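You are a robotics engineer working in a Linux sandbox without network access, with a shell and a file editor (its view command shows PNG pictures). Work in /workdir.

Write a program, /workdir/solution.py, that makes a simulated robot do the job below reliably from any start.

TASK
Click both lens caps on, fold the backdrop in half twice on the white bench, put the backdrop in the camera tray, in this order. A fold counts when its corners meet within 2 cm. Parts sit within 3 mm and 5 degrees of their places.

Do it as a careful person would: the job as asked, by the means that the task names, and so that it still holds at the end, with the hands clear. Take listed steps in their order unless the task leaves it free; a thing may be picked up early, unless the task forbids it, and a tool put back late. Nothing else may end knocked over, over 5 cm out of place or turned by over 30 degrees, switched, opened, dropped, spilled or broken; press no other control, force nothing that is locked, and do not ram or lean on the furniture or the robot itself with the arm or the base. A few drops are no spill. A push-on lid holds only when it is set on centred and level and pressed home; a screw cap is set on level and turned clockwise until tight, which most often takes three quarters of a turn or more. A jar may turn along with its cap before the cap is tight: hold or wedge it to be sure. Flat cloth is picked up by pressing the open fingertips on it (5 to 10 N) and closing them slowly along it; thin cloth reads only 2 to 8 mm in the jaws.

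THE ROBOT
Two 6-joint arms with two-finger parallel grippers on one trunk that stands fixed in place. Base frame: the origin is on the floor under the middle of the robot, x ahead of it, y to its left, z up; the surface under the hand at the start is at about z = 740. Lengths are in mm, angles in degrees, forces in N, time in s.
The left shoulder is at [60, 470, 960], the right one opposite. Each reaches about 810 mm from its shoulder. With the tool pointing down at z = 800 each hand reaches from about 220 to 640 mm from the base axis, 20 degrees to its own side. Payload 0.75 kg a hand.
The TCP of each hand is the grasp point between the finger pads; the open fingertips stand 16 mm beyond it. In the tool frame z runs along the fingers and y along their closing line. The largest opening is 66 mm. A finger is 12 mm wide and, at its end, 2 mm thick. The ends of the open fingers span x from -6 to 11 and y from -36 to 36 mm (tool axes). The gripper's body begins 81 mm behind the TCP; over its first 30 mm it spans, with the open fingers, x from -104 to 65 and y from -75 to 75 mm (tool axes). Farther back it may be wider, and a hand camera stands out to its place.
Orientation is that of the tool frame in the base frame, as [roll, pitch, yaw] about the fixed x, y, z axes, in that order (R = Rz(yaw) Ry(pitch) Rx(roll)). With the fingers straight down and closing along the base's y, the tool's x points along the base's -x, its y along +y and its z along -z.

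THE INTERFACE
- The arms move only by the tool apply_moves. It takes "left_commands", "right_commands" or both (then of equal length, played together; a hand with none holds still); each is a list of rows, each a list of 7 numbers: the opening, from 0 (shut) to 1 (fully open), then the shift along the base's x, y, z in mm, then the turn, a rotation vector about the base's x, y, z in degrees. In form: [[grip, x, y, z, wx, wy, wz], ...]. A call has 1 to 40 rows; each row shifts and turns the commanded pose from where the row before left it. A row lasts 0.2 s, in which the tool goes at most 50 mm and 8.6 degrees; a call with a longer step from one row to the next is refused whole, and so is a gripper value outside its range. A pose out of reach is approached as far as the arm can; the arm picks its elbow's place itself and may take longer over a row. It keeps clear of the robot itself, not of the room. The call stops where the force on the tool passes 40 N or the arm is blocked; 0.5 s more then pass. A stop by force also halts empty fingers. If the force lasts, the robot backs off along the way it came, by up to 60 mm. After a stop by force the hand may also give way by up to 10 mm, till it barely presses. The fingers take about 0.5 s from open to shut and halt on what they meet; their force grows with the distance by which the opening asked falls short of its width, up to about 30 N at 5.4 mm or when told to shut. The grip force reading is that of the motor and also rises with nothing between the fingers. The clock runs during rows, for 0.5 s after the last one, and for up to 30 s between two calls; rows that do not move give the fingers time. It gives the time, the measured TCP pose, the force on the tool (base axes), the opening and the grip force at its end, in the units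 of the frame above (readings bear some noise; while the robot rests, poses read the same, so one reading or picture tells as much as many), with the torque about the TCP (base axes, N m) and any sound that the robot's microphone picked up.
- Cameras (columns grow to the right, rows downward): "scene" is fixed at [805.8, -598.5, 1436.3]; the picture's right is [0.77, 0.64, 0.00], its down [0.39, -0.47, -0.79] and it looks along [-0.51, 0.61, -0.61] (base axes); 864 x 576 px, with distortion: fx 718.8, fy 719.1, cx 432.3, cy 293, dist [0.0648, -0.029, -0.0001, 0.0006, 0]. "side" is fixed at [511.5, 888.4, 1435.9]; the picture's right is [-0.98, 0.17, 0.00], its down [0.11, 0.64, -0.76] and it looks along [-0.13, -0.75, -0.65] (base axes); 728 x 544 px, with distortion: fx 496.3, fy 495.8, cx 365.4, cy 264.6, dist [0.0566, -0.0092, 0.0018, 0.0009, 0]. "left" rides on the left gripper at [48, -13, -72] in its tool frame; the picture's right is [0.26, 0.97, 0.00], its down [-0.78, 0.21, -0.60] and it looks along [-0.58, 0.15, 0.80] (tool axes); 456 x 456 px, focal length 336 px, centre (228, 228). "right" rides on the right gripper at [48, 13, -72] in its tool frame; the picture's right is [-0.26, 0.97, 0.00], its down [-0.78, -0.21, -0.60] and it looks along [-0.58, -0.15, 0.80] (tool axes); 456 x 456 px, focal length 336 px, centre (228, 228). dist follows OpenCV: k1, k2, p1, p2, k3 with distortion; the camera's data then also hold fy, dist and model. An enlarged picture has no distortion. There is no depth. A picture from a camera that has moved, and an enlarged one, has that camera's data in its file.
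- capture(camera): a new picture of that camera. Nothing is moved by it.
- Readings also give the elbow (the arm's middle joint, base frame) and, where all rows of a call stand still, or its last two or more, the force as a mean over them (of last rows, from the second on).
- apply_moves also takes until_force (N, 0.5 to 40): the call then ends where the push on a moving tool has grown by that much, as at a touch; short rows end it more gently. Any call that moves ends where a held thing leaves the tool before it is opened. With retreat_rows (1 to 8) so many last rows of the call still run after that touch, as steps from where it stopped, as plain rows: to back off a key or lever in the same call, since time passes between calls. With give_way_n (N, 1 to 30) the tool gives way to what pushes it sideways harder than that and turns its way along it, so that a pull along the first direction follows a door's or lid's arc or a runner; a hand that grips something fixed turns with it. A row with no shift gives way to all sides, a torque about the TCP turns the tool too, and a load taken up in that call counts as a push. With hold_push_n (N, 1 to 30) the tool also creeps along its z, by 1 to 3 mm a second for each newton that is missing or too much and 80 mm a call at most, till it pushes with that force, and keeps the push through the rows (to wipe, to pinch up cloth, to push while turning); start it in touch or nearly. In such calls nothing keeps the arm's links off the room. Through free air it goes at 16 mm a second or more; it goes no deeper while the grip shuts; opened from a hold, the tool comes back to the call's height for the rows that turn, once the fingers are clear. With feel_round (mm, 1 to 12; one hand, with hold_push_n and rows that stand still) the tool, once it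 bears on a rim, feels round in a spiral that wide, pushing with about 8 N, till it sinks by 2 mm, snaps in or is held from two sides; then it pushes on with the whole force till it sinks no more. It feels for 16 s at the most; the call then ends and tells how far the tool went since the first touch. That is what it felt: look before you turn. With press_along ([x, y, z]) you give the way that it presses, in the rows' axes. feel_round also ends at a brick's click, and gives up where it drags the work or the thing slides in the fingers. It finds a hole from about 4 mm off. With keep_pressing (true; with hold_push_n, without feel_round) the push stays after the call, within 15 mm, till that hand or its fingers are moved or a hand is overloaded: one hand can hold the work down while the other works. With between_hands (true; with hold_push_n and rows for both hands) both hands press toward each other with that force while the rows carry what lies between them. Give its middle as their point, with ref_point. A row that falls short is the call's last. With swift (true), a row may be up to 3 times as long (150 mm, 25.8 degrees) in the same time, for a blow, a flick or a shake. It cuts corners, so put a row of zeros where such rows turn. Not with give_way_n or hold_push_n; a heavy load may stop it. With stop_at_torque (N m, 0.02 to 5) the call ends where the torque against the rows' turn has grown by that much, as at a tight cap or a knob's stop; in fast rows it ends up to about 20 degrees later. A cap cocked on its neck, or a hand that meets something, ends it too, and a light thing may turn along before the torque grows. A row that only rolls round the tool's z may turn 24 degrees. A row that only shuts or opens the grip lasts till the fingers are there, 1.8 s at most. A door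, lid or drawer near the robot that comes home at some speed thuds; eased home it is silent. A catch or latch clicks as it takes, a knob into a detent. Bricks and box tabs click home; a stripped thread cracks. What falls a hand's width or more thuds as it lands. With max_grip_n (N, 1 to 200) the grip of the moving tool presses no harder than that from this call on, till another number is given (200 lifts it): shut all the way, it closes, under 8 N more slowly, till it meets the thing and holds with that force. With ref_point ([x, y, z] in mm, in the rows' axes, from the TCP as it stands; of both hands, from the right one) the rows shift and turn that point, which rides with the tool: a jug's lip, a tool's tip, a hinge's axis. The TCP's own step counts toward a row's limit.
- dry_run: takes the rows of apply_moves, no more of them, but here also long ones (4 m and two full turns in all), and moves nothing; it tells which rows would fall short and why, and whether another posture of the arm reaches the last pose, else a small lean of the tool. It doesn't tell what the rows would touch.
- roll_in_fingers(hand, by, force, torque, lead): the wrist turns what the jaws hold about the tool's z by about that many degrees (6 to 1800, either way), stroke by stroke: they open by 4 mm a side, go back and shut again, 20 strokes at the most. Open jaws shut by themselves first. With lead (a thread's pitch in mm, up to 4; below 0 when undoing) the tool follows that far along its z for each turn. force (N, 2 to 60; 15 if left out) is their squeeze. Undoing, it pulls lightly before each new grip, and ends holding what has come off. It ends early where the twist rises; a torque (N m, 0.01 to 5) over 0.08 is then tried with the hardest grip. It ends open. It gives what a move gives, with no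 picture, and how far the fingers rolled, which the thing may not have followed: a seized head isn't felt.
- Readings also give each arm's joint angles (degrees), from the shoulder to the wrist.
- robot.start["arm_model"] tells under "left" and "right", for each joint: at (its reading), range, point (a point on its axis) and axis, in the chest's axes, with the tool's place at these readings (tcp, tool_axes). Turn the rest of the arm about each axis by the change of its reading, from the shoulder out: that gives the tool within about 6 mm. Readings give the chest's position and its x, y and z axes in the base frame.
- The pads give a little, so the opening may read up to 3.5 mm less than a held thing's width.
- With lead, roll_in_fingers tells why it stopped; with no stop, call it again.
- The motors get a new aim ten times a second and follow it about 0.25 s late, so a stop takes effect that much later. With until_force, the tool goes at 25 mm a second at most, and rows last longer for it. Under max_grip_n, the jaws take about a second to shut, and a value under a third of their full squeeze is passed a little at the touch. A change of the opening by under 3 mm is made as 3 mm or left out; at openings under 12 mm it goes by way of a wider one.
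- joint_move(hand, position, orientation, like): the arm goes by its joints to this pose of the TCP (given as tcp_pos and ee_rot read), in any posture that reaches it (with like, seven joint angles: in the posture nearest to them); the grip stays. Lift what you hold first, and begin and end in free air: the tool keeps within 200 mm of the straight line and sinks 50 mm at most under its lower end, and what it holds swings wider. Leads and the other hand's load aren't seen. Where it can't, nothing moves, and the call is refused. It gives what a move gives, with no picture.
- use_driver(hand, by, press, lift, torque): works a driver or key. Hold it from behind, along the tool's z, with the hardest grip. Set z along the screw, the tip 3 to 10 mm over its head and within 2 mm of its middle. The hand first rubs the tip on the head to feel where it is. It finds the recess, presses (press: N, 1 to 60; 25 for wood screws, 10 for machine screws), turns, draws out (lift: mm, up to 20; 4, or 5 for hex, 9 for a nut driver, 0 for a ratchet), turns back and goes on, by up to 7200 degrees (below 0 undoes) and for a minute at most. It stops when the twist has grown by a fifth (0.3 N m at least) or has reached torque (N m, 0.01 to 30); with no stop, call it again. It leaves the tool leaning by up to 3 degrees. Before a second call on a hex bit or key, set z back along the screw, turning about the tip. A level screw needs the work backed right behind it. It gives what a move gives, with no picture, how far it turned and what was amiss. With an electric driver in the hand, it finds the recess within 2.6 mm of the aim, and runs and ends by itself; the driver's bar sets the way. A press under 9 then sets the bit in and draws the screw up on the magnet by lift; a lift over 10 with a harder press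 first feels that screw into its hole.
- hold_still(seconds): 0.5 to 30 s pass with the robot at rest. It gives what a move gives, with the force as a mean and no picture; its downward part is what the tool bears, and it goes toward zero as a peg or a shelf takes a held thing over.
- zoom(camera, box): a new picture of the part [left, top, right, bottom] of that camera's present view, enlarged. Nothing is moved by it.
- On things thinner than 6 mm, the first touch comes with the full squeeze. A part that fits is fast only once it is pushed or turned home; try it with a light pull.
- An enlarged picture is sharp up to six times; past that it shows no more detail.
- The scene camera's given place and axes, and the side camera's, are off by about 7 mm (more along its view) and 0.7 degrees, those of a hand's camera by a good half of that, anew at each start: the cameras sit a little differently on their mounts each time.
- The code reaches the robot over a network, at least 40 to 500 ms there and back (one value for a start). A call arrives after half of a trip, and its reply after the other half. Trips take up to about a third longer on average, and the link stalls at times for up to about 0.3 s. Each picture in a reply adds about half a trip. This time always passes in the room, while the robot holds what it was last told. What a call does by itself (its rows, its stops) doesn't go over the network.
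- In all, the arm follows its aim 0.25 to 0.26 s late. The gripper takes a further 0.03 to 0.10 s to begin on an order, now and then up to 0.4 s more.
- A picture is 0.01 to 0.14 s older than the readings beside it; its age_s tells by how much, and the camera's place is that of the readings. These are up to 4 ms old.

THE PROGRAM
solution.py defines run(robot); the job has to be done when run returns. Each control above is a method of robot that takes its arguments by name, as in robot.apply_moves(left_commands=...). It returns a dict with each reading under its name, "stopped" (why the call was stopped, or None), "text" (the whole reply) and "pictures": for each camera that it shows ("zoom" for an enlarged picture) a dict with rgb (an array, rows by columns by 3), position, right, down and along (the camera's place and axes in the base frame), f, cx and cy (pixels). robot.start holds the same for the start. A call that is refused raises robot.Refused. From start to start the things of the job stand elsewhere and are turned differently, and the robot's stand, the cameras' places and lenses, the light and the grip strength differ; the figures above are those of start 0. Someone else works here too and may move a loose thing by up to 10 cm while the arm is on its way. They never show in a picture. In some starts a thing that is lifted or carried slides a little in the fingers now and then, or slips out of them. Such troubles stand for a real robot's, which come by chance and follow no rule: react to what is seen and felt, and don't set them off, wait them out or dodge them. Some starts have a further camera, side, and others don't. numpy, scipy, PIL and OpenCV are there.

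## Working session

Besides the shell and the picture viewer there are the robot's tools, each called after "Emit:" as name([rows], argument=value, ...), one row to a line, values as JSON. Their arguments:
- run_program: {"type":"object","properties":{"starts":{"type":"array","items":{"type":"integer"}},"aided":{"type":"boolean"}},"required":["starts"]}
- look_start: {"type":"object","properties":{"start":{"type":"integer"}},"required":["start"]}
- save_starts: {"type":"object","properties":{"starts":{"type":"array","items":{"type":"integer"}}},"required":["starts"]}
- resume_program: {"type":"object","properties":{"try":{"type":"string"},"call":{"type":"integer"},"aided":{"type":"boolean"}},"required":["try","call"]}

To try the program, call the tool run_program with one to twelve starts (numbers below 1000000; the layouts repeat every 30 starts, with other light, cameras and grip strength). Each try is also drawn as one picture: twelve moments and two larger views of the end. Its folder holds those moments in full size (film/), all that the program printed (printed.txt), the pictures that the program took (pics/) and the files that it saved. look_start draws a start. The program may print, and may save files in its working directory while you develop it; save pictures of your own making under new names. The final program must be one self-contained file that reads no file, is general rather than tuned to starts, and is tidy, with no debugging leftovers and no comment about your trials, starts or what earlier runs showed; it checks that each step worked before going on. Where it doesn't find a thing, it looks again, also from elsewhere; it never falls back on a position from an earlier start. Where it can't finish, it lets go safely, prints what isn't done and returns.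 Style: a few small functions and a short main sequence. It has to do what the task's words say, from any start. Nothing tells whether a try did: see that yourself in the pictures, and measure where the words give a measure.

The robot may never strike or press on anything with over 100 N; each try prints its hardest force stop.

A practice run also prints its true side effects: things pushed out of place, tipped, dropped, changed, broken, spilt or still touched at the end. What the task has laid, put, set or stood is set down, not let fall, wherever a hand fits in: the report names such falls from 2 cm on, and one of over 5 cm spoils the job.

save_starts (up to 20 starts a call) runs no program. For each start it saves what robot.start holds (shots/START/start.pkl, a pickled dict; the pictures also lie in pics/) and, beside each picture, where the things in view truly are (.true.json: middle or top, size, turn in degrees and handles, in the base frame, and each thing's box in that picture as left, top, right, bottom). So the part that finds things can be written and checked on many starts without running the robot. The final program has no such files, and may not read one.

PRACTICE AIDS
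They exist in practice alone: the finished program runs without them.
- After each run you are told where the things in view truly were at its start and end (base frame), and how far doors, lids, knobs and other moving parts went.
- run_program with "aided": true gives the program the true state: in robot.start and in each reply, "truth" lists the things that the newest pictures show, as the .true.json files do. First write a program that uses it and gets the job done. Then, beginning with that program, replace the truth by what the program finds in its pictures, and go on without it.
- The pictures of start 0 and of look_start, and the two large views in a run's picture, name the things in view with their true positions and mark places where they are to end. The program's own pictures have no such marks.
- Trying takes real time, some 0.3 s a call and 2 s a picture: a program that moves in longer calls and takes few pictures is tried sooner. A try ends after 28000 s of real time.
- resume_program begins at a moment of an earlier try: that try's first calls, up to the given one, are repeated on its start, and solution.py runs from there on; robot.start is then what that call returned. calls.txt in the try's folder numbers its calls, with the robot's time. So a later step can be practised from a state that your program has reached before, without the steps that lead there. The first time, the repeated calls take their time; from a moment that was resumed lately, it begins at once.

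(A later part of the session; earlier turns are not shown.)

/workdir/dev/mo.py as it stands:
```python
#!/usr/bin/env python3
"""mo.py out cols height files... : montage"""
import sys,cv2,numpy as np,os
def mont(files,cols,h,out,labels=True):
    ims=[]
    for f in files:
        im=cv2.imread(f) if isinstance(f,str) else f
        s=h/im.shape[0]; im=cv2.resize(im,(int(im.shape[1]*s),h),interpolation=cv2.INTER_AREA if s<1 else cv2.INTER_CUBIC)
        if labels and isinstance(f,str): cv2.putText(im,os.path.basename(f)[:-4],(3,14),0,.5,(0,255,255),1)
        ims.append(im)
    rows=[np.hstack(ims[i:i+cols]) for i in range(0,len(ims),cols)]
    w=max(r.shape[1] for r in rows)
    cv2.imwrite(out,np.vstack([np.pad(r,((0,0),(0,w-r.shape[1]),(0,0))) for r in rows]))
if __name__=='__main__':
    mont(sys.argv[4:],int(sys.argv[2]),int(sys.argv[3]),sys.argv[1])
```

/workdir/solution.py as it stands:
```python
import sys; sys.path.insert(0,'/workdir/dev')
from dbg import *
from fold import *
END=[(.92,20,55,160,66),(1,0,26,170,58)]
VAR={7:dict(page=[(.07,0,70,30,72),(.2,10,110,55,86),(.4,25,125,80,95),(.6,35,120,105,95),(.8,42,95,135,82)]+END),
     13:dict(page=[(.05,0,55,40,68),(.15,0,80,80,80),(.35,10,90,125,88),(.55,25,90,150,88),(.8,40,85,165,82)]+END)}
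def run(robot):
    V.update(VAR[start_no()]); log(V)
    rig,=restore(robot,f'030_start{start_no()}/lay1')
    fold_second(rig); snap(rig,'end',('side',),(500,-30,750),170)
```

```bash
cd /workdir && cat dev/core.py
```

```text
"""Cap the stereo camera's lenses, fold the backdrop twice and lay it in the camera tray.

Lengths are in mm, angles in degrees. A pose is (place of the fingertips, tool axes).
"""
from collections import namedtuple
from dataclasses import dataclass, replace

import cv2
import numpy as np
from scipy import ndimage
from scipy.optimize import least_squares
from scipy.spatial.transform import Rotation

HANDS = ("left", "right")
SIGN = {"left": 1.0, "right": -1.0}
UP = np.array([0.0, 0.0, 1.0])
BENCH = 740.0
CLOTH = BENCH + 1.0
OPENING = 66.0
TIP = np.array([3.0, 0.0, 16.0])            # middle of the fingertips in the tool frame
WRIST, REACH = 216.0, 570.0                 # fingertips to wrist, and wrist to shoulder at the most
TIP_CORNER = np.array([8.0, 33.0, 16.0])    # the corner of an open fingertip that its camera sees

Pose = namedtuple("Pose", "p R")
Corner = namedtuple("Corner", "p out")


class Trouble(Exception):
    """A step that could not be finished."""


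# ---------------------------------------------------------------- geometry

def norm(v):
    return np.linalg.norm(v, axis=-1)


def unit(v):
    return np.asarray(v, float) / norm(v)[..., None]


def rot(degrees):
    return cv2.Rodrigues(np.radians(np.asarray(degrees, float)))[0]


def rotvec(R):
    return Rotation.from_matrix(R).as_rotvec(degrees=True)


def at(xy, z):
    return np.array([xy[0], xy[1], z], float)


def bearing(v):
    return np.degrees(np.arctan2(v[1], v[0]))


def heading(yaw):
    return rot(yaw * UP)[:, 0]


def down(yaw=0.0, lean=0.0):
    """Fingers down, the camera looking toward yaw, the tips leaning that way."""
    return rot(yaw * UP) @ rot([0, -lean, 0]) @ np.diag([-1.0, 1.0, -1.0])


# ---------------------------------------------------------------- robot and cameras

@dataclass
class View:
    """A white-balanced picture with its camera's pose and what that pose hangs on."""
    camera: str
    rgb: np.ndarray
    origin: np.ndarray
    axes: np.ndarray
    f: float
    centre: np.ndarray
    mount: Pose
    twists: np.ndarray

    def corrected(self, errors):
        """errors: six joint offsets, then the camera's turn and shift on its mount."""
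        turn, shift = np.split(self.twists @ errors[:6], 2)
        p, R = self.mount
        return replace(self, origin=p + shift + rot(turn) @ (self.origin - p + R @ errors[9:]),
                       axes=self.axes @ (rot(turn) @ rot(R @ errors[6:9])).T)

    def project(self, points):
        q = (np.asarray(points) - self.origin) @ self.axes.T
        return self.centre + self.f * q[..., :2] / np.maximum(q[..., 2:], 1.0)

    def onto(self, pixels, z):
        """Where the pixels' rays meet the level z."""
        q = (np.asarray(pixels, float) - self.centre) / self.f
        rays = q @ self.axes[:2] + self.axes[2]
        return self.origin + rays * (z - self.origin[2]) / np.minimum(rays[..., 2:], -1e-3)


class Arm:
    """One arm's last readings and the TCP pose that it was last told to take."""

    def __init__(self, hand, start):
        self.hand, self.model = hand, start["arm_model"][hand]
        self.chest = Pose(np.array(start["chest position"]), np.array(start["chest axes"]).T)
        self.shoulder = self.chest.p + self.chest.R @ self.model["point"][1]
        self.read(start)
        self.aim, self.opening = self.tcp, OPENING

    def read(self, reply):
        value = lambda name: np.array(reply[f"{self.hand}_{name}"], float)
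        self.tcp = Pose(value("tcp_pos"), Rotation.from_euler("xyz", value("ee_rot"), degrees=True).as_matrix())
        self.force, self.width, self.joints = value("force"), float(value("width")), value("joint angles")
        (p, R), twists = self.chest, []
        for angle, zero, axis, point in zip(self.joints, *map(self.model.get, ("at", "axis", "point"))):
            if any(axis):
                axis, point = R @ axis, p + R @ point
                twists.append(np.r_[axis, np.radians(np.cross(axis, self.tcp.p - point))])
                Q = rot(axis * (angle - zero))
                p, R = point + Q @ (p - point), Q @ R
        self.twists = np.array(twists).T


class Rig:
    """The robot, with poses and pictures corrected by the calibration."""

    def __init__(self, robot):
        self.robot = robot
        self.arms = {hand: Arm(hand, robot.start) for hand in HANDS}
        self.errors = {camera: np.zeros(12) for camera in HANDS + ("scene",)}
        self.white, self.size = {}, {}
        for camera, picture in robot.start["pictures"].items():
            level = picture["rgb"].min(axis=2)
            self.white[camera] = np.median(picture["rgb"][level >= np.percentile(level, 80)], axis=0)
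            self.size[camera] = np.array(level.shape[::-1])

    def pose(self, hand):
        arm = self.arms[hand]
        turn, shift = np.split(arm.twists @ self.errors[hand][:6], 2)
        R = rot(turn) @ arm.tcp.R
        return Pose(arm.tcp.p + shift + R @ TIP, R)

    def leaned(self, hand, p, R):
        """The pose with the least lean, away from the shoulder, at which the arm reaches p."""
        away = p - self.arms[hand].shoulder
        axis = unit(np.cross(away, UP))
        turns = (rot(axis * lean) @ R for lean in range(0, 60, 2))
        return Pose(p, next((Q for Q in turns if norm(away - WRIST * Q[:, 2]) < REACH), R))

    def raw_view(self, camera, box=None):
        box = np.r_[0, 0, self.size[camera]] if box is None else box
        shot = self.robot.zoom(camera=camera, box=[int(v) for v in box])["pictures"]["zoom"]
        arm = self.arms.get(camera)
        rgb = cv2.GaussianBlur((shot["rgb"] / self.white[camera]).astype(np.float32), (0, 0), 1.0)
        return View(camera, rgb, np.array(shot["position"]), np.array([shot[k] for k in ("right", "down", "along")]),
                    shot["f"], np.array([shot["cx"], shot["cy"]]) - 0.5,
                    arm.tcp if arm else Pose(np.array(shot["position"]), np.eye(3)),
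                    arm.twists if arm else np.zeros((6, 6)))

    def view(self, camera, box=None):
        return self.raw_view(camera, box).corrected(self.errors[camera])

    def box(self, view, point, radius):
        """The part of a whole view that shows a ball round the point."""
        half = max(view.f * radius / norm(point - view.origin), self.size[view.camera].min() / 12)
        half = min(half, self.size[view.camera].min() / 2)
        middle = np.clip(view.project(point), half, self.size[view.camera] - half)
        return np.r_[middle - half, middle + half]

    def play(self, rows, **options):
        """Run rows {hand: [[opening, shift, turn], ...]}; false if the robot stopped them."""
        for first in range(0, len(next(iter(rows.values()))), 40):
            part = {hand: np.array(r[first:first + 40], float) for hand, r in rows.items()}
            self.reply = self.robot.apply_moves(**options, **{
                f"{hand}_commands": (r / np.r_[OPENING, np.ones(6)]).tolist() for hand, r in part.items()})
            cut = self.reply["stopped"] or "out of reach" in self.reply["text"]
            for hand, arm in self.arms.items():
                arm.read(self.reply)
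                for row in part.get(hand, []):
                    arm.opening, arm.aim = row[0], arm.tcp if cut else Pose(arm.aim.p + row[1:4], rot(row[4:]) @ arm.aim.R)
            if cut:
                return False
        return True

    def move(self, goals, speed=150.0, opening=None, onward=False, **options):
        """Take hands through poses {hand: pose or list}. onward keeps the aim's lead over the tool."""
        legs = {}
        for hand, poses in goals.items():
            arm, now = self.arms[hand], self.pose(hand)
            base = arm.aim if onward else arm.tcp
            aims = [arm.aim] + [Pose(base.p + (g.p - g.R @ TIP) - (now.p - now.R @ TIP), base.R @ now.R.T @ g.R)
                                for g in (poses if isinstance(poses, list) else [poses])]
            legs[hand] = np.array([np.r_[b.p - a.p, rotvec(b.R @ a.R.T)] for a, b in zip(aims, aims[1:])])
        counts = np.max([np.maximum(norm(leg[:, :3]) / (0.2 * speed), norm(leg[:, 3:]) / 8.0)
                         for leg in legs.values()], axis=0).astype(int) + 1
        return self.play({hand: [np.r_[self.arms[hand].opening if opening is None else opening, step]
                                 for step in np.repeat(leg / counts[:, None], counts, axis=0)]
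                          for hand, leg in legs.items()}, **options)

    def settle(self, goals, within=1.5, tries=3):
        """Take up what the soft joints lag behind the goals."""
        for _ in range(tries):
            off = {hand: goal for hand, goal in goals.items()
                   if max(norm(goal.p - self.pose(hand).p), 2 * norm(rotvec(goal.R @ self.pose(hand).R.T))) > within}
            if not off:
                break
            self.move(off, onward=True)

    def flip_wrist(self, hand, goal):
        """Go to a pose with the forearm rolled half round and the wrist bent the other way."""
        arm, now = self.arms[hand], self.pose(hand)
        like = arm.joints * [1, 1, 1, 1, 1, -1, 1] - [0, 0, 0, 0, 180 * np.sign(arm.joints[4]), 0, 0]
        arm.aim = Pose(arm.tcp.p + (goal.p - goal.R @ TIP) - (now.p - now.R @ TIP), arm.tcp.R @ now.R.T @ goal.R)
        self.reply = self.robot.joint_move(hand=hand, position=arm.aim.p.tolist(), like=like.tolist(),
                                           orientation=Rotation.from_matrix(arm.aim.R).as_euler("xyz", degrees=True).tolist())
        arm.read(self.reply)

    def shift(self, shifts, speed=60.0):
        """Shift the aims {hand: vector}."""
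        count = int(max(norm(s) for s in shifts.values()) / (0.2 * speed)) + 1
        return self.play({hand: [np.r_[self.arms[hand].opening, s / count, 0, 0, 0]] * count
                          for hand, s in shifts.items()})

    def grip(self, hands, opening, rows=1):
        return self.play({hand: [np.r_[o, np.zeros(6)] for o in np.linspace(self.arms[hand].opening, opening, rows + 1)[1:]]
                          for hand in hands})


# ---------------------------------------------------------------- seeing

def green(view):
    r, g, b = np.moveaxis(view.rgb, 2, 0)
    return (g - np.maximum((r + b) / 2, np.maximum(r, b) - 0.05)) / (g + 0.05) > 0.125


def hidden(view):
    """Pixels beside the fingers, other dark things or the picture's border."""
    mask = ndimage.binary_opening((view.rgb[..., 1] < 0.33) & ~green(view), iterations=2)
    return ndimage.binary_dilation(mask, iterations=4, border_value=1)


def contours(mask):
    found = cv2.findContours(mask.astype(np.uint8), cv2.RETR_EXTERNAL, cv2.CHAIN_APPROX_NONE)[0]
    return [c[:, 0] for c in found if len(c) > 20]


def area(points):
    return cv2.contourArea(np.float32(points[:, :2]))


def in_reach(point):
    return 200 < point[0] < 800 and abs(point[1]) < 650


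def cloth_outline(views, z=CLOTH):
    """The outline of the largest green patch on the bench, pieced together from the views."""
    plan, origin = np.zeros((1600, 1000), np.uint8), np.array([0, -800])
    for view in views:
        for points in (view.onto(c, z) for c in contours(green(view))):
            if in_reach(points.mean(axis=0)):
                cv2.fillPoly(plan, [np.int32(np.round(points[:, :2] - origin))], 1)
    outline = max((c for c in contours(plan) if area(c) > 8000), key=area, default=None)
    return None if outline is None else np.c_[outline + origin, np.full(len(outline), z)]


def outer_corners(outline):
    """The four points of an outline that reach farthest along its diagonals, anticlockwise."""
    yaw = (cv2.minAreaRect(np.float32(outline[:, :2]))[2] + 45) % 90 - 45
    ways = [heading(yaw + turn) for turn in (135, 225, 315, 45)]
    return [Corner(outline[np.argmax(outline @ way)], way) for way in ways]


def find_corner(view, guess, radius=50.0, edge=22.0):
    """The cloth corner near a guess, as the crossing of its two edges; None unless plainly seen."""
    best, covered = None, hidden(view)
    for pixels in contours(green(view)):
        points = view.onto(pixels, guess.p[2])
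        reach = np.where(norm(points - guess.p) < radius, points @ guess.out, -np.inf)
        if np.isfinite(reach.max()) and (best is None or reach.max() > best[0]):
            best = reach.max(), np.roll(points, -reach.argmax(), axis=0), np.roll(pixels, -reach.argmax(), axis=0)
    if best is None:
        return None
    _, points, pixels = best
    lines, seen = [], ~covered[pixels[:, 1], pixels[:, 0]]
    for run, clear in ((points, seen), (points[::-1], seen[::-1])):
        far = norm(run - points[0])
        end = np.argmax((far > edge) | ~clear)
        part = run[:end][far[:end] > 3]
        if len(part) < 4 or far[end] < 0.6 * edge:
            return None
        middle = part.mean(axis=0)
        way = np.linalg.svd(part - middle, full_matrices=False)[2][0]
        lines.append((middle, way * np.sign(way @ (middle - points[0]))))
    (a, u), (b, v) = lines
    if abs(u @ v) > 0.65:
        return None
    point = a + u * np.cross(b - a, v)[2] / np.cross(u, v)[2]
    return Corner(point, -unit(u + v)) if norm(point - points[0]) < 6 else None


def fingertips(views):
    """The open fingertips' corners, as (point, pixel), from the pixels that are dark in every view."""
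    view, found = views[0], []
    dark = np.max([v.rgb[..., 1] + green(v) for v in views], axis=0) < 0.5
    labels = ndimage.label(ndimage.binary_opening(dark))[0]
    for side in (-1, 1):
        corner = TIP_CORNER * [1, side, 1]
        points = view.mount.p + np.array([corner, corner + [1, -0.8 * side, 0], corner + [0, 8 * side, -25]]) @ view.mount.R.T
        pixel, beyond, shank = view.project(points)
        spots = np.argwhere(labels > 0)[:, ::-1]
        finger = labels[tuple(spots[norm(spots - shank).argmin()][::-1])]
        spots = np.argwhere(labels == finger)[:, ::-1]
        spots, way = spots[norm(spots - pixel) < 70], unit(beyond - pixel)
        reach = spots @ way
        found.append((points[0], spots[reach > reach.max() - 1].mean(axis=0) + 1.5 * way))
    return found


# ---------------------------------------------------------------- calibration

def adjust(sights, tips, marks):
    """Fit every camera's errors and the marks' places to sights (view, mark number, pixel)."""
    cameras = HANDS + ("scene",)
    spread = np.r_[np.tile(np.r_[0.8, 0.8, 0.8, 1.8, 1.8, 1.8, [0.35] * 3, [6.0] * 3], 2),
                   [1.0] * 6, [0.6] * 3, [7.0] * 3, np.tile([40.0, 40.0, 0.7], len(marks))]

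    def unpack(x):
        x = x * spread
        return dict(zip(cameras, x[:36].reshape(3, 12))), marks + x[36:].reshape(-1, 3)

    def misfit(x):
        errors, places = unpack(x)
        gaps = [(v.corrected(errors[v.camera]).project(places[i]) - pixel) * 500 / v.f for v, i, pixel in sights]
        gaps += [v.corrected(np.r_[np.zeros(6), errors[v.camera][6:]]).project(p) - pixel for v, p, pixel in tips]
        return np.concatenate([g / (1 + g @ g / 9) ** 0.25 for g in gaps] + [x])

    fit = least_squares(misfit, np.zeros(len(spread)), max_nfev=40)
    return unpack(fit.x) + (norm(fit.fun[:-len(spread)].reshape(-1, 2)),)


def calibrate(rig):
    """Find the arms' and cameras' errors from the cloth's corners, seen from several sides."""
    whole = rig.raw_view("scene")
    outline = cloth_outline([whole])
    middle = outline.mean(axis=0)
    close = rig.raw_view("scene", rig.box(whole, middle, 1.1 * norm(outline - middle).max()))
    corners = [find_corner(close, c) or c for c in outer_corners(cloth_outline([close]))]
    views, tips = {"scene": [close], "left": [], "right": []}, []
    for back, aside, height, yaw in ((130, 170, 300, 45), (40, 240, 240, 85), (170, 170, 200, 15), (30, 150, 130, 10)):
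        rig.move({hand: Pose(middle + [-back, SIGN[hand] * aside, height], down(-SIGN[hand] * yaw)) for hand in HANDS},
                 speed=220, opening=OPENING)
        rig.grip(HANDS, OPENING)
        for hand in HANDS:
            views[hand].append(rig.raw_view(hand))
    for hand in HANDS:
        tips += [(views[hand][0], *tip) for tip in fingertips(views[hand])]
    for radius in (70, 25):
        sights = []
        for raw in sum(views.values(), []):
            view = raw.corrected(rig.errors[raw.camera])
            found = [find_corner(view, corner, radius) for corner in corners]
            sights += [(raw, i, view.project(c.p)) for i, c in enumerate(found) if c]
        rig.errors, places, gaps = adjust(sights, tips, np.array([at(c.p, CLOTH) for c in corners]))
        corners = [Corner(p, c.out) for p, c in zip(places, corners)]
    rig.dbg = views, sights, tips, gaps
    return corners
```

Emit:
resume_program(try="030_start7", call=65, aided=true)

```text
start 7: the program ran to its end; ended at 161 s after 41 calls; force stops 0; side effects: none; picture: runs/031_start7/film.png
truly, at the start (base frame, mm): lens cap middle [380.0, -228.0, 747.0], turned -55.0 degrees; lens cap middle [288.0, -302.0, 747.0], turned -90.0 degrees; backdrop middle [495.0, 29.0, 751.0], its own corners [[350.0, 154.0, 741.0], [403.0, -125.0, 741.0], [639.0, -96.0, 741.0], [592.0, 188.0, 741.0]], 53% lying open; white bench top [595.0, 470.0, 740.0], turned -90.0 degrees; backdrop tray top [465.0, 405.0, 744.0], turned -90.0 degrees; camera tray middle [465.0, 405.0, 757.0], turned -90.0 degrees
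truly, at the end (base frame, mm): lens cap middle [380.0, -228.0, 747.0], turned -55.0 degrees; lens cap middle [288.0, -302.0, 747.0], turned -90.0 degrees; backdrop middle [471.0, 46.0, 742.0], its own corners [[542.0, 257.0, 742.0], [554.0, -140.0, 746.0], [548.0, -154.0, 741.0], [545.0, 245.0, 741.0]], 53% lying open; white bench top [595.0, 470.0, 740.0], turned -90.0 degrees; backdrop tray top [465.0, 405.0, 744.0], turned -90.0 degrees; filter bowl middle [575.0, -630.0, 790.0], turned -90.0 degrees
```

Emit:
resume_program(try="030_start13", call=65, aided=true)

```text
start 13: the program ran to its end; ended at 121 s after 40 calls; force stops 1, the hardest at 40 N; side effects: none; picture: runs/032_start13/film.png
truly, at the start (base frame, mm): lens cap middle [357.0, -236.0, 747.0], turned -69.0 degrees; lens cap middle [336.0, -313.0, 747.0], turned -108.0 degrees; backdrop middle [495.0, 29.0, 751.0], its own corners [[350.0, 154.0, 741.0], [403.0, -125.0, 741.0], [639.0, -96.0, 741.0], [592.0, 188.0, 741.0]], 53% lying open; white bench top [595.0, 470.0, 740.0], turned -90.0 degrees; backdrop tray top [465.0, 405.0, 744.0], turned -90.0 degrees; camera tray middle [465.0, 405.0, 757.0], turned -90.0 degrees
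truly, at the end (base frame, mm): lens cap middle [357.0, -236.0, 747.0], turned -69.0 degrees; lens cap middle [336.0, -313.0, 747.0], turned -108.0 degrees; backdrop middle [462.0, 49.0, 742.0], its own corners [[535.0, 263.0, 741.0], [548.0, -133.0, 745.0], [544.0, -149.0, 741.0], [531.0, 249.0, 741.0]], 53% lying open; white bench top [595.0, 470.0, 740.0], turned -90.0 degrees; backdrop tray top [471.0, 419.0, 744.0], turned -92.0 degrees; filter bowl middle [575.0, -630.0, 790.0], turned -90.0 degrees
```

```bash
cd /workdir && ls -dt runs/* | head -3; for d in $(ls -dt runs/* | head -2); do echo == $d; grep -E '^(PAIR|REP|PG)|deep' $d/log.txt | cut -c1-170; done
```

```text
runs/032_start13
runs/031_start7
runs/030_start17
== runs/032_start13
{'x0': 410, 'deep': 55, 'd': 40, 'end': 575, 'g': 50, 'high': 0, 'az': -90, 'speed': 60, 'dy': 0, 'bite': 30, 'page': [(0.05, 0, 55, 40, 68), (0.15, 0, 80, 80, 80), (0.35
PAIR x0 [ 4. 14.  0.] [ 4. 15.  4.] [2.2, 2.2]
  94.2 deep      l p[461.3 250.7 768.1] z[46.1 -3. ] lag[ 0.9 18.8  0.6] F[-5.6  4.4  4.9] w26.3
PAIR deep [ 3. 14.  0.] [ 5. 16.  4.] [26.3, 2.2]
   cloth deep [[535,263,741],[549,-132,745],[544,-148,741],[532,249,741]] open 0.51 top 779.0 sides [ 14. 395.  17. 397.] 
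  96.9 deep      l p[462.4 250.4 766.8] z[46.1 -2.9] lag[ 2.  18.5 -0.7] F[-3.8  3.6  5.2] w0.0
PAIR deep [ 4. 14.  0.] [ 5. 16.  4.] [0.0, 2.2]
PG [ -0. 113.  99.] [ 72. 205.   1.] [ 68. 191.   1.]
PG [ 30. -14.  90.] [ 72. 205.   1.] [ 68. 191.   1.]
PG [  42. -111.   84.] [ 72. 205.   1.] [ 68. 191.   1.]
REP page0.92 412.0 [540.  58. 742.] [[-5, 206], [9, -190], [4, -206], [-9, 192]]
PG [  22. -158.   55.] [ 72. 205.   1.] [ 68. 191.   1.]
REP page1 412.0 [540.  58. 742.] [[-5, 206], [9, -190], [4, -206], [-9, 192]]
PG [   2. -186.   24.] [ 72. 205.   1.] [ 68. 191.   1.]
REP folded 412.0 [540.  58. 742.] [[-4, 206], [8, -190], [4, -206], [-8, 192]]
== runs/031_start7
{'x0': 410, 'deep': 55, 'd': 40, 'end': 575, 'g': 50, 'high': 0, 'az': -90, 'speed': 60, 'dy': 0, 'bite': 30, 'page': [(0.07, 0, 70, 30, 72), (0.2, 10, 110, 55, 86), (0.4
PAIR x0 [-2. 12.  1.] [ 7. 14.  5.] [2.5, 2.4]
 115.8 deep      l p[459.9 247.4 768. ] z[46.1 -0.6] lag[-4.8  2.   6.4] F[-5.6  3.6  5.2] w26.5
PAIR deep [-2. 12.  1.] [ 6. 14.  5.] [26.5, 2.4]
   cloth deep [[543,257,742],[554,-139,746],[548,-153,741],[545,245,741]] open 0.51 top 780.0 sides [ 12. 396.  16. 398.] 
 123.6 deep      l p[461.1 247.  766.8] z[46.  -0.7] lag[-3.6  1.6  5.3] F[-2.4  0.8  3.1] w0.0
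PAIR deep [-3. 12.  1.] [ 6. 14.  5.] [0.0, 2.4]
PG [  6. 119. 114.] [ 81. 200.   2.] [ 84. 188.   1.]
PG [ 24.  45. 126.] [ 81. 200.   2.] [ 84. 188.   1.]
PG [ 34. -34. 126.] [ 81. 200.   2.] [ 84. 188.   1.]
PG [  44. -109.   95.] [ 81. 200.   2.] [ 84. 188.   1.]
REP page0.92 411.0 [547.  52. 742.] [[-5, 205], [7, -192], [1, -206], [-2, 193]]
PG [  21. -154.   51.] [ 81. 200.   2.] [ 84. 188.   1.]
REP page1 411.0 [547.  52. 742.] [[-5, 205], [7, -192], [1, -206], [-2, 193]]
PG [  -0. -183.   22.] [ 81. 200.   2.] [ 84. 188.   1.]
REP folded 411.0 [547.  52. 742.] [[-5, 205], [7, -192], [1, -206], [-2, 193]]
```

```bash
cd /workdir && ls runs/031_start7/ && python3 dev/mo.py /tmp/m.png 3 450 runs/031_start7/s01*.png runs/032_start13/s01*.png runs/031_start7/s02*.png
```

```text
calls.txt
film
film.png
k0.png
k100.png
k92.png
k_rel.png
log.txt
pics
printed.txt
s01_deep_sc.png
s02_page_si.png
s03_page_si.png
s04_page_si.png
s05_page_si.png
s06_page_si.png
s07_page_si.png
s08_end_si.png
solution.py
strip.png
```

View /tmp/m.png

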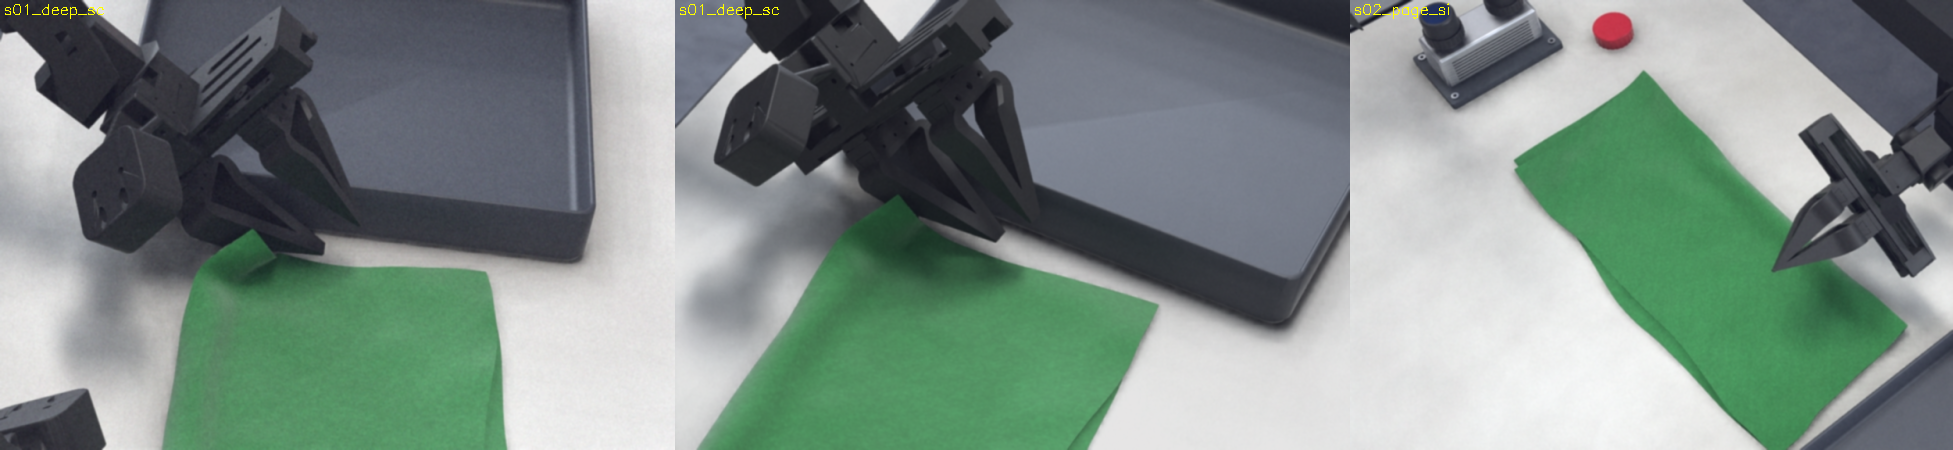

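```bash
cd /workdir && grep -n "^def " dev/cloth.py | head -40; sed -n '/^def flatten/,/^def /p' dev/cloth.py | head -40; cat runs/030_start7/solution.py; cat dev/ik.py | head -40; sed -n '/^def rise/,/^def /p;/^def close_up/,/^def /p' dev/caps.py
```

```text
4:def press(rig, goals, opening=48, depth=5, rows=6):
11:def rel(rig,tag):
14:def flatten(rig, cs, inset=14, d=45, op=48):
33:def P(rig,x,z,w=190,y=25): return {h:rig.leaned(h,np.array([x,y+SIGN[h]*w,740+z]),down(-90*SIGN[h])) for h in HANDS}
35:def find_edge(view, guess, out, half=30):
44:def survey(rig, middle, yaw=0, tag='sv'):
56:def hang1(rig, inset=16, depth=169):
71:def L(rig,x,y,z,tl,tr,w=192):
74:def lay1(rig,ways):
81:def page(rig,ways,speed=100):
92:def spread(T): return max(norm(a-b) for a in T for b in T).round(1)
94:def pairs(rig,tag):
98:def rep(rig,tag):
102:def let_go(rig):
108:def tilted(az,tilt): return rot(az*UP)@rot([0,-tilt,0])@down(-90)
110:def flip(rig,goal):
119:def scoop(rig,tilt=55,op=44,bite=30,dz=-3,share=.5,skew=-10):
134:def drag(rig,ways,skew,speed=60,snaps=()):
139:def drop(rig):
def flatten(rig, cs, inset=14, d=45, op=48):
    cor=dict(left=cs[0],right=cs[1])
    def gp(h,c):
        s=SIGN[h]; b=bearing(c.out); top=heading(b+s*135); side=heading(b-s*135)
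        return Pose(c.p+d*side+inset*top,down(bearing(top)))
    rig.move({h:Pose(gp(h,c).p+80*UP,gp(h,c).R) for h,c in cor.items()},opening=OPENING)
    V={h:rig.view(h) for h in HANDS}
    cor={h:find_corner(V[h],c) or c for h,c in cor.items()}
    g={h:gp(h,c) for h,c in cor.items()}
    for h in HANDS: save('c_'+h,V[h],[cor[h].p]+[g[h].p+g[h].R[:,1]*s*op/2 for s in (-1,1)]); log('corner',cor[h].p,bearing(cor[h].out))
    press(rig,g,op)
    rig.move({h:Pose(v.p+80*UP,v.R) for h,v in g.items()},speed=80); show(rig,'up'); rel(rig,'up')
    w=200-inset; top=357-d
    rig.move(P(rig,480,260,w-20),speed=150); rig.move(P(rig,560,top,w),speed=100);  rig.move(P(rig,625,top-15,w),speed=80); show(rig,'hang'); rel(rig,'hang')
    rig.move({h:[P(rig,510,top-85,w)[h],P(rig,340,70,w)[h]] for h in HANDS},speed=120)
    rig.move(P(rig,262,30,w),speed=60); show(rig,'low'); rel(rig,'low')
    rig.grip(HANDS,50,2)
    rise(rig,HANDS,900); snap(rig,'flat',('scene',),(400,20,760),300); rel(rig,'flat')

def P(rig,x,z,w=190,y=25): return {h:rig.leaned(h,np.array([x,y+SIGN[h]*w,740+z]),down(-90*SIGN[h])) for h in HANDS}
import sys; sys.path.insert(0,'/workdir/dev')
from dbg import *
from fold import *
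VAR={2:dict(g=35),4:dict(g=55),7:dict(g=75),10:dict(g=100,high=50),13:dict(g=55,high=50),17:dict(g=75,high=50),18:dict(g=55,speed=150),20:dict(g=75,bite=45,az=-80)}
def run(robot):
    V.update(VAR[start_no()]); log(V)
    rig=Rig(Count(robot)); calibrate(rig)
    try:
        spread_out(rig); check('flat',rig)
        fold_first(rig); check('lay1',rig)
        fold_second(rig); check('page',rig)
        stow(rig)
    except Trouble as e: log('TROUBLE',e); snap(rig,'trouble')
from core import *
def joints(hand,P):
    S=np.array([60,470*SIGN[hand],960.]); W=P.p-216*P.R[:,2]-P.R[:,0]*3; d=W-S; r=norm(d[:2]); D=norm(d); a,b=305.6,300
    if D>=a+b: return D,np.nan,np.nan,np.nan,np.nan
    az=bearing(d); el=np.degrees(np.arctan2(d[2],r)); fa=el-np.degrees(np.arccos((b*b+D*D-a*a)/(2*b*D))); ua=el+np.degrees(np.arccos((a*a+D*D-b*b)/(2*a*D)))
    F=rot(az*UP)@rot([0,-fa,0]); z=F.T@P.R[:,2]
    pitch=np.degrees(np.arccos(z[0])); roll=np.degrees(np.arctan2(z[1],-z[2]))
    G=F@rot([roll,0,0])@rot([0,pitch,0]); x=G.T@P.R[:,0]
    return D,90-ua,roll,pitch,np.degrees(np.arctan2(x[1],-x[2]))
class Fake:
    leaned=Rig.leaned
    def __init__(s):
        s.arms={h:type('A',(),dict(shoulder=np.array([60,470*SIGN[h],960.])))for h in HANDS}
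def path(name,ways):
    for h in ways[0]:
        J=[]
        for a,b in zip(ways,ways[1:]):
            a,b=a[h],b[h]; w=rotvec(b.R@a.R.T)
            J+=[joints(h,Pose(a.p+(b.p-a.p)*k,rot(w*k)@a.R)) for k in np.linspace(0,1,12)]
        J=np.array(J); print(f'{name:8s}{h:6s}',*[f'{n} {np.nanmin(c):.0f}..{np.nanmax(c):.0f}' for n,c in zip(('dist','j2','roll','pitch','j6'),J.T)])
if __name__=='__main__':
    rig=Fake(); print(np.round(joints('left',Pose(np.array([324,136,995.]),down()))))
    def L(xl,xr,z,tl,tr,yc=58,w=190):
        turn=-np.degrees(np.arcsin((xl-xr)/2/w)); R=rot(turn*UP); c=np.array([(xl+xr)/2,yc,740+z])
        return {h:rig.leaned(h,c+R@[0,SIGN[h]*w,0],R@rot([0,-t,0])@down(-90*SIGN[h])) for h,t in zip(HANDS,(tl,tr))}
    path('018',[L(400,400,190,0,0),L(570,570,185,27,15),L(480,480,120,55,30),L(400,400,45,55,30),L(370,370,35,55,30),L(310,310,15,0,0)])
    path('new',[L(420,420,190,0,0),L(660,650,170,40,25),L(600,590,135,50,30),L(490,480,45,55,30),L(460,440,35,55,30),L(445,400,25,10,10),L(440,305,15,0,0)])
    def Q(x,y,z,yaw=-90,w=70,leans=(27,-5)):
        return {h:rig.leaned(h,np.array([x,y,BENCH+z])-SIGN[h]*w*heading(yaw),down(yaw,lean)) for h,lean in zip(HANDS,leans)}
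    path('lift',[Q(378,-135,0,-21),Q(380,-125,80,-21),Q(410,-30,380,-21),Q(380,30,380,-55),Q(300,45,375)])
    path('lay',[Q(300,45,375),Q(330,45,310),Q(530,45,150),Q(500,45,135),Q(410,45,70),Q(340,45,30)])
def close_up(rig, hand, point, radius):
    return rig.view(hand, rig.box(rig.view(hand), point, radius))


def lower(rig, goals, heights, speed=30.0):
def rise(rig, hands, z, speed=100.0):
    rig.move({h: Pose(at(rig.pose(h).p, max(z, rig.pose(h).p[2])), rig.pose(h).R) for h in hands}, speed)


def search(rig, find, count):
```

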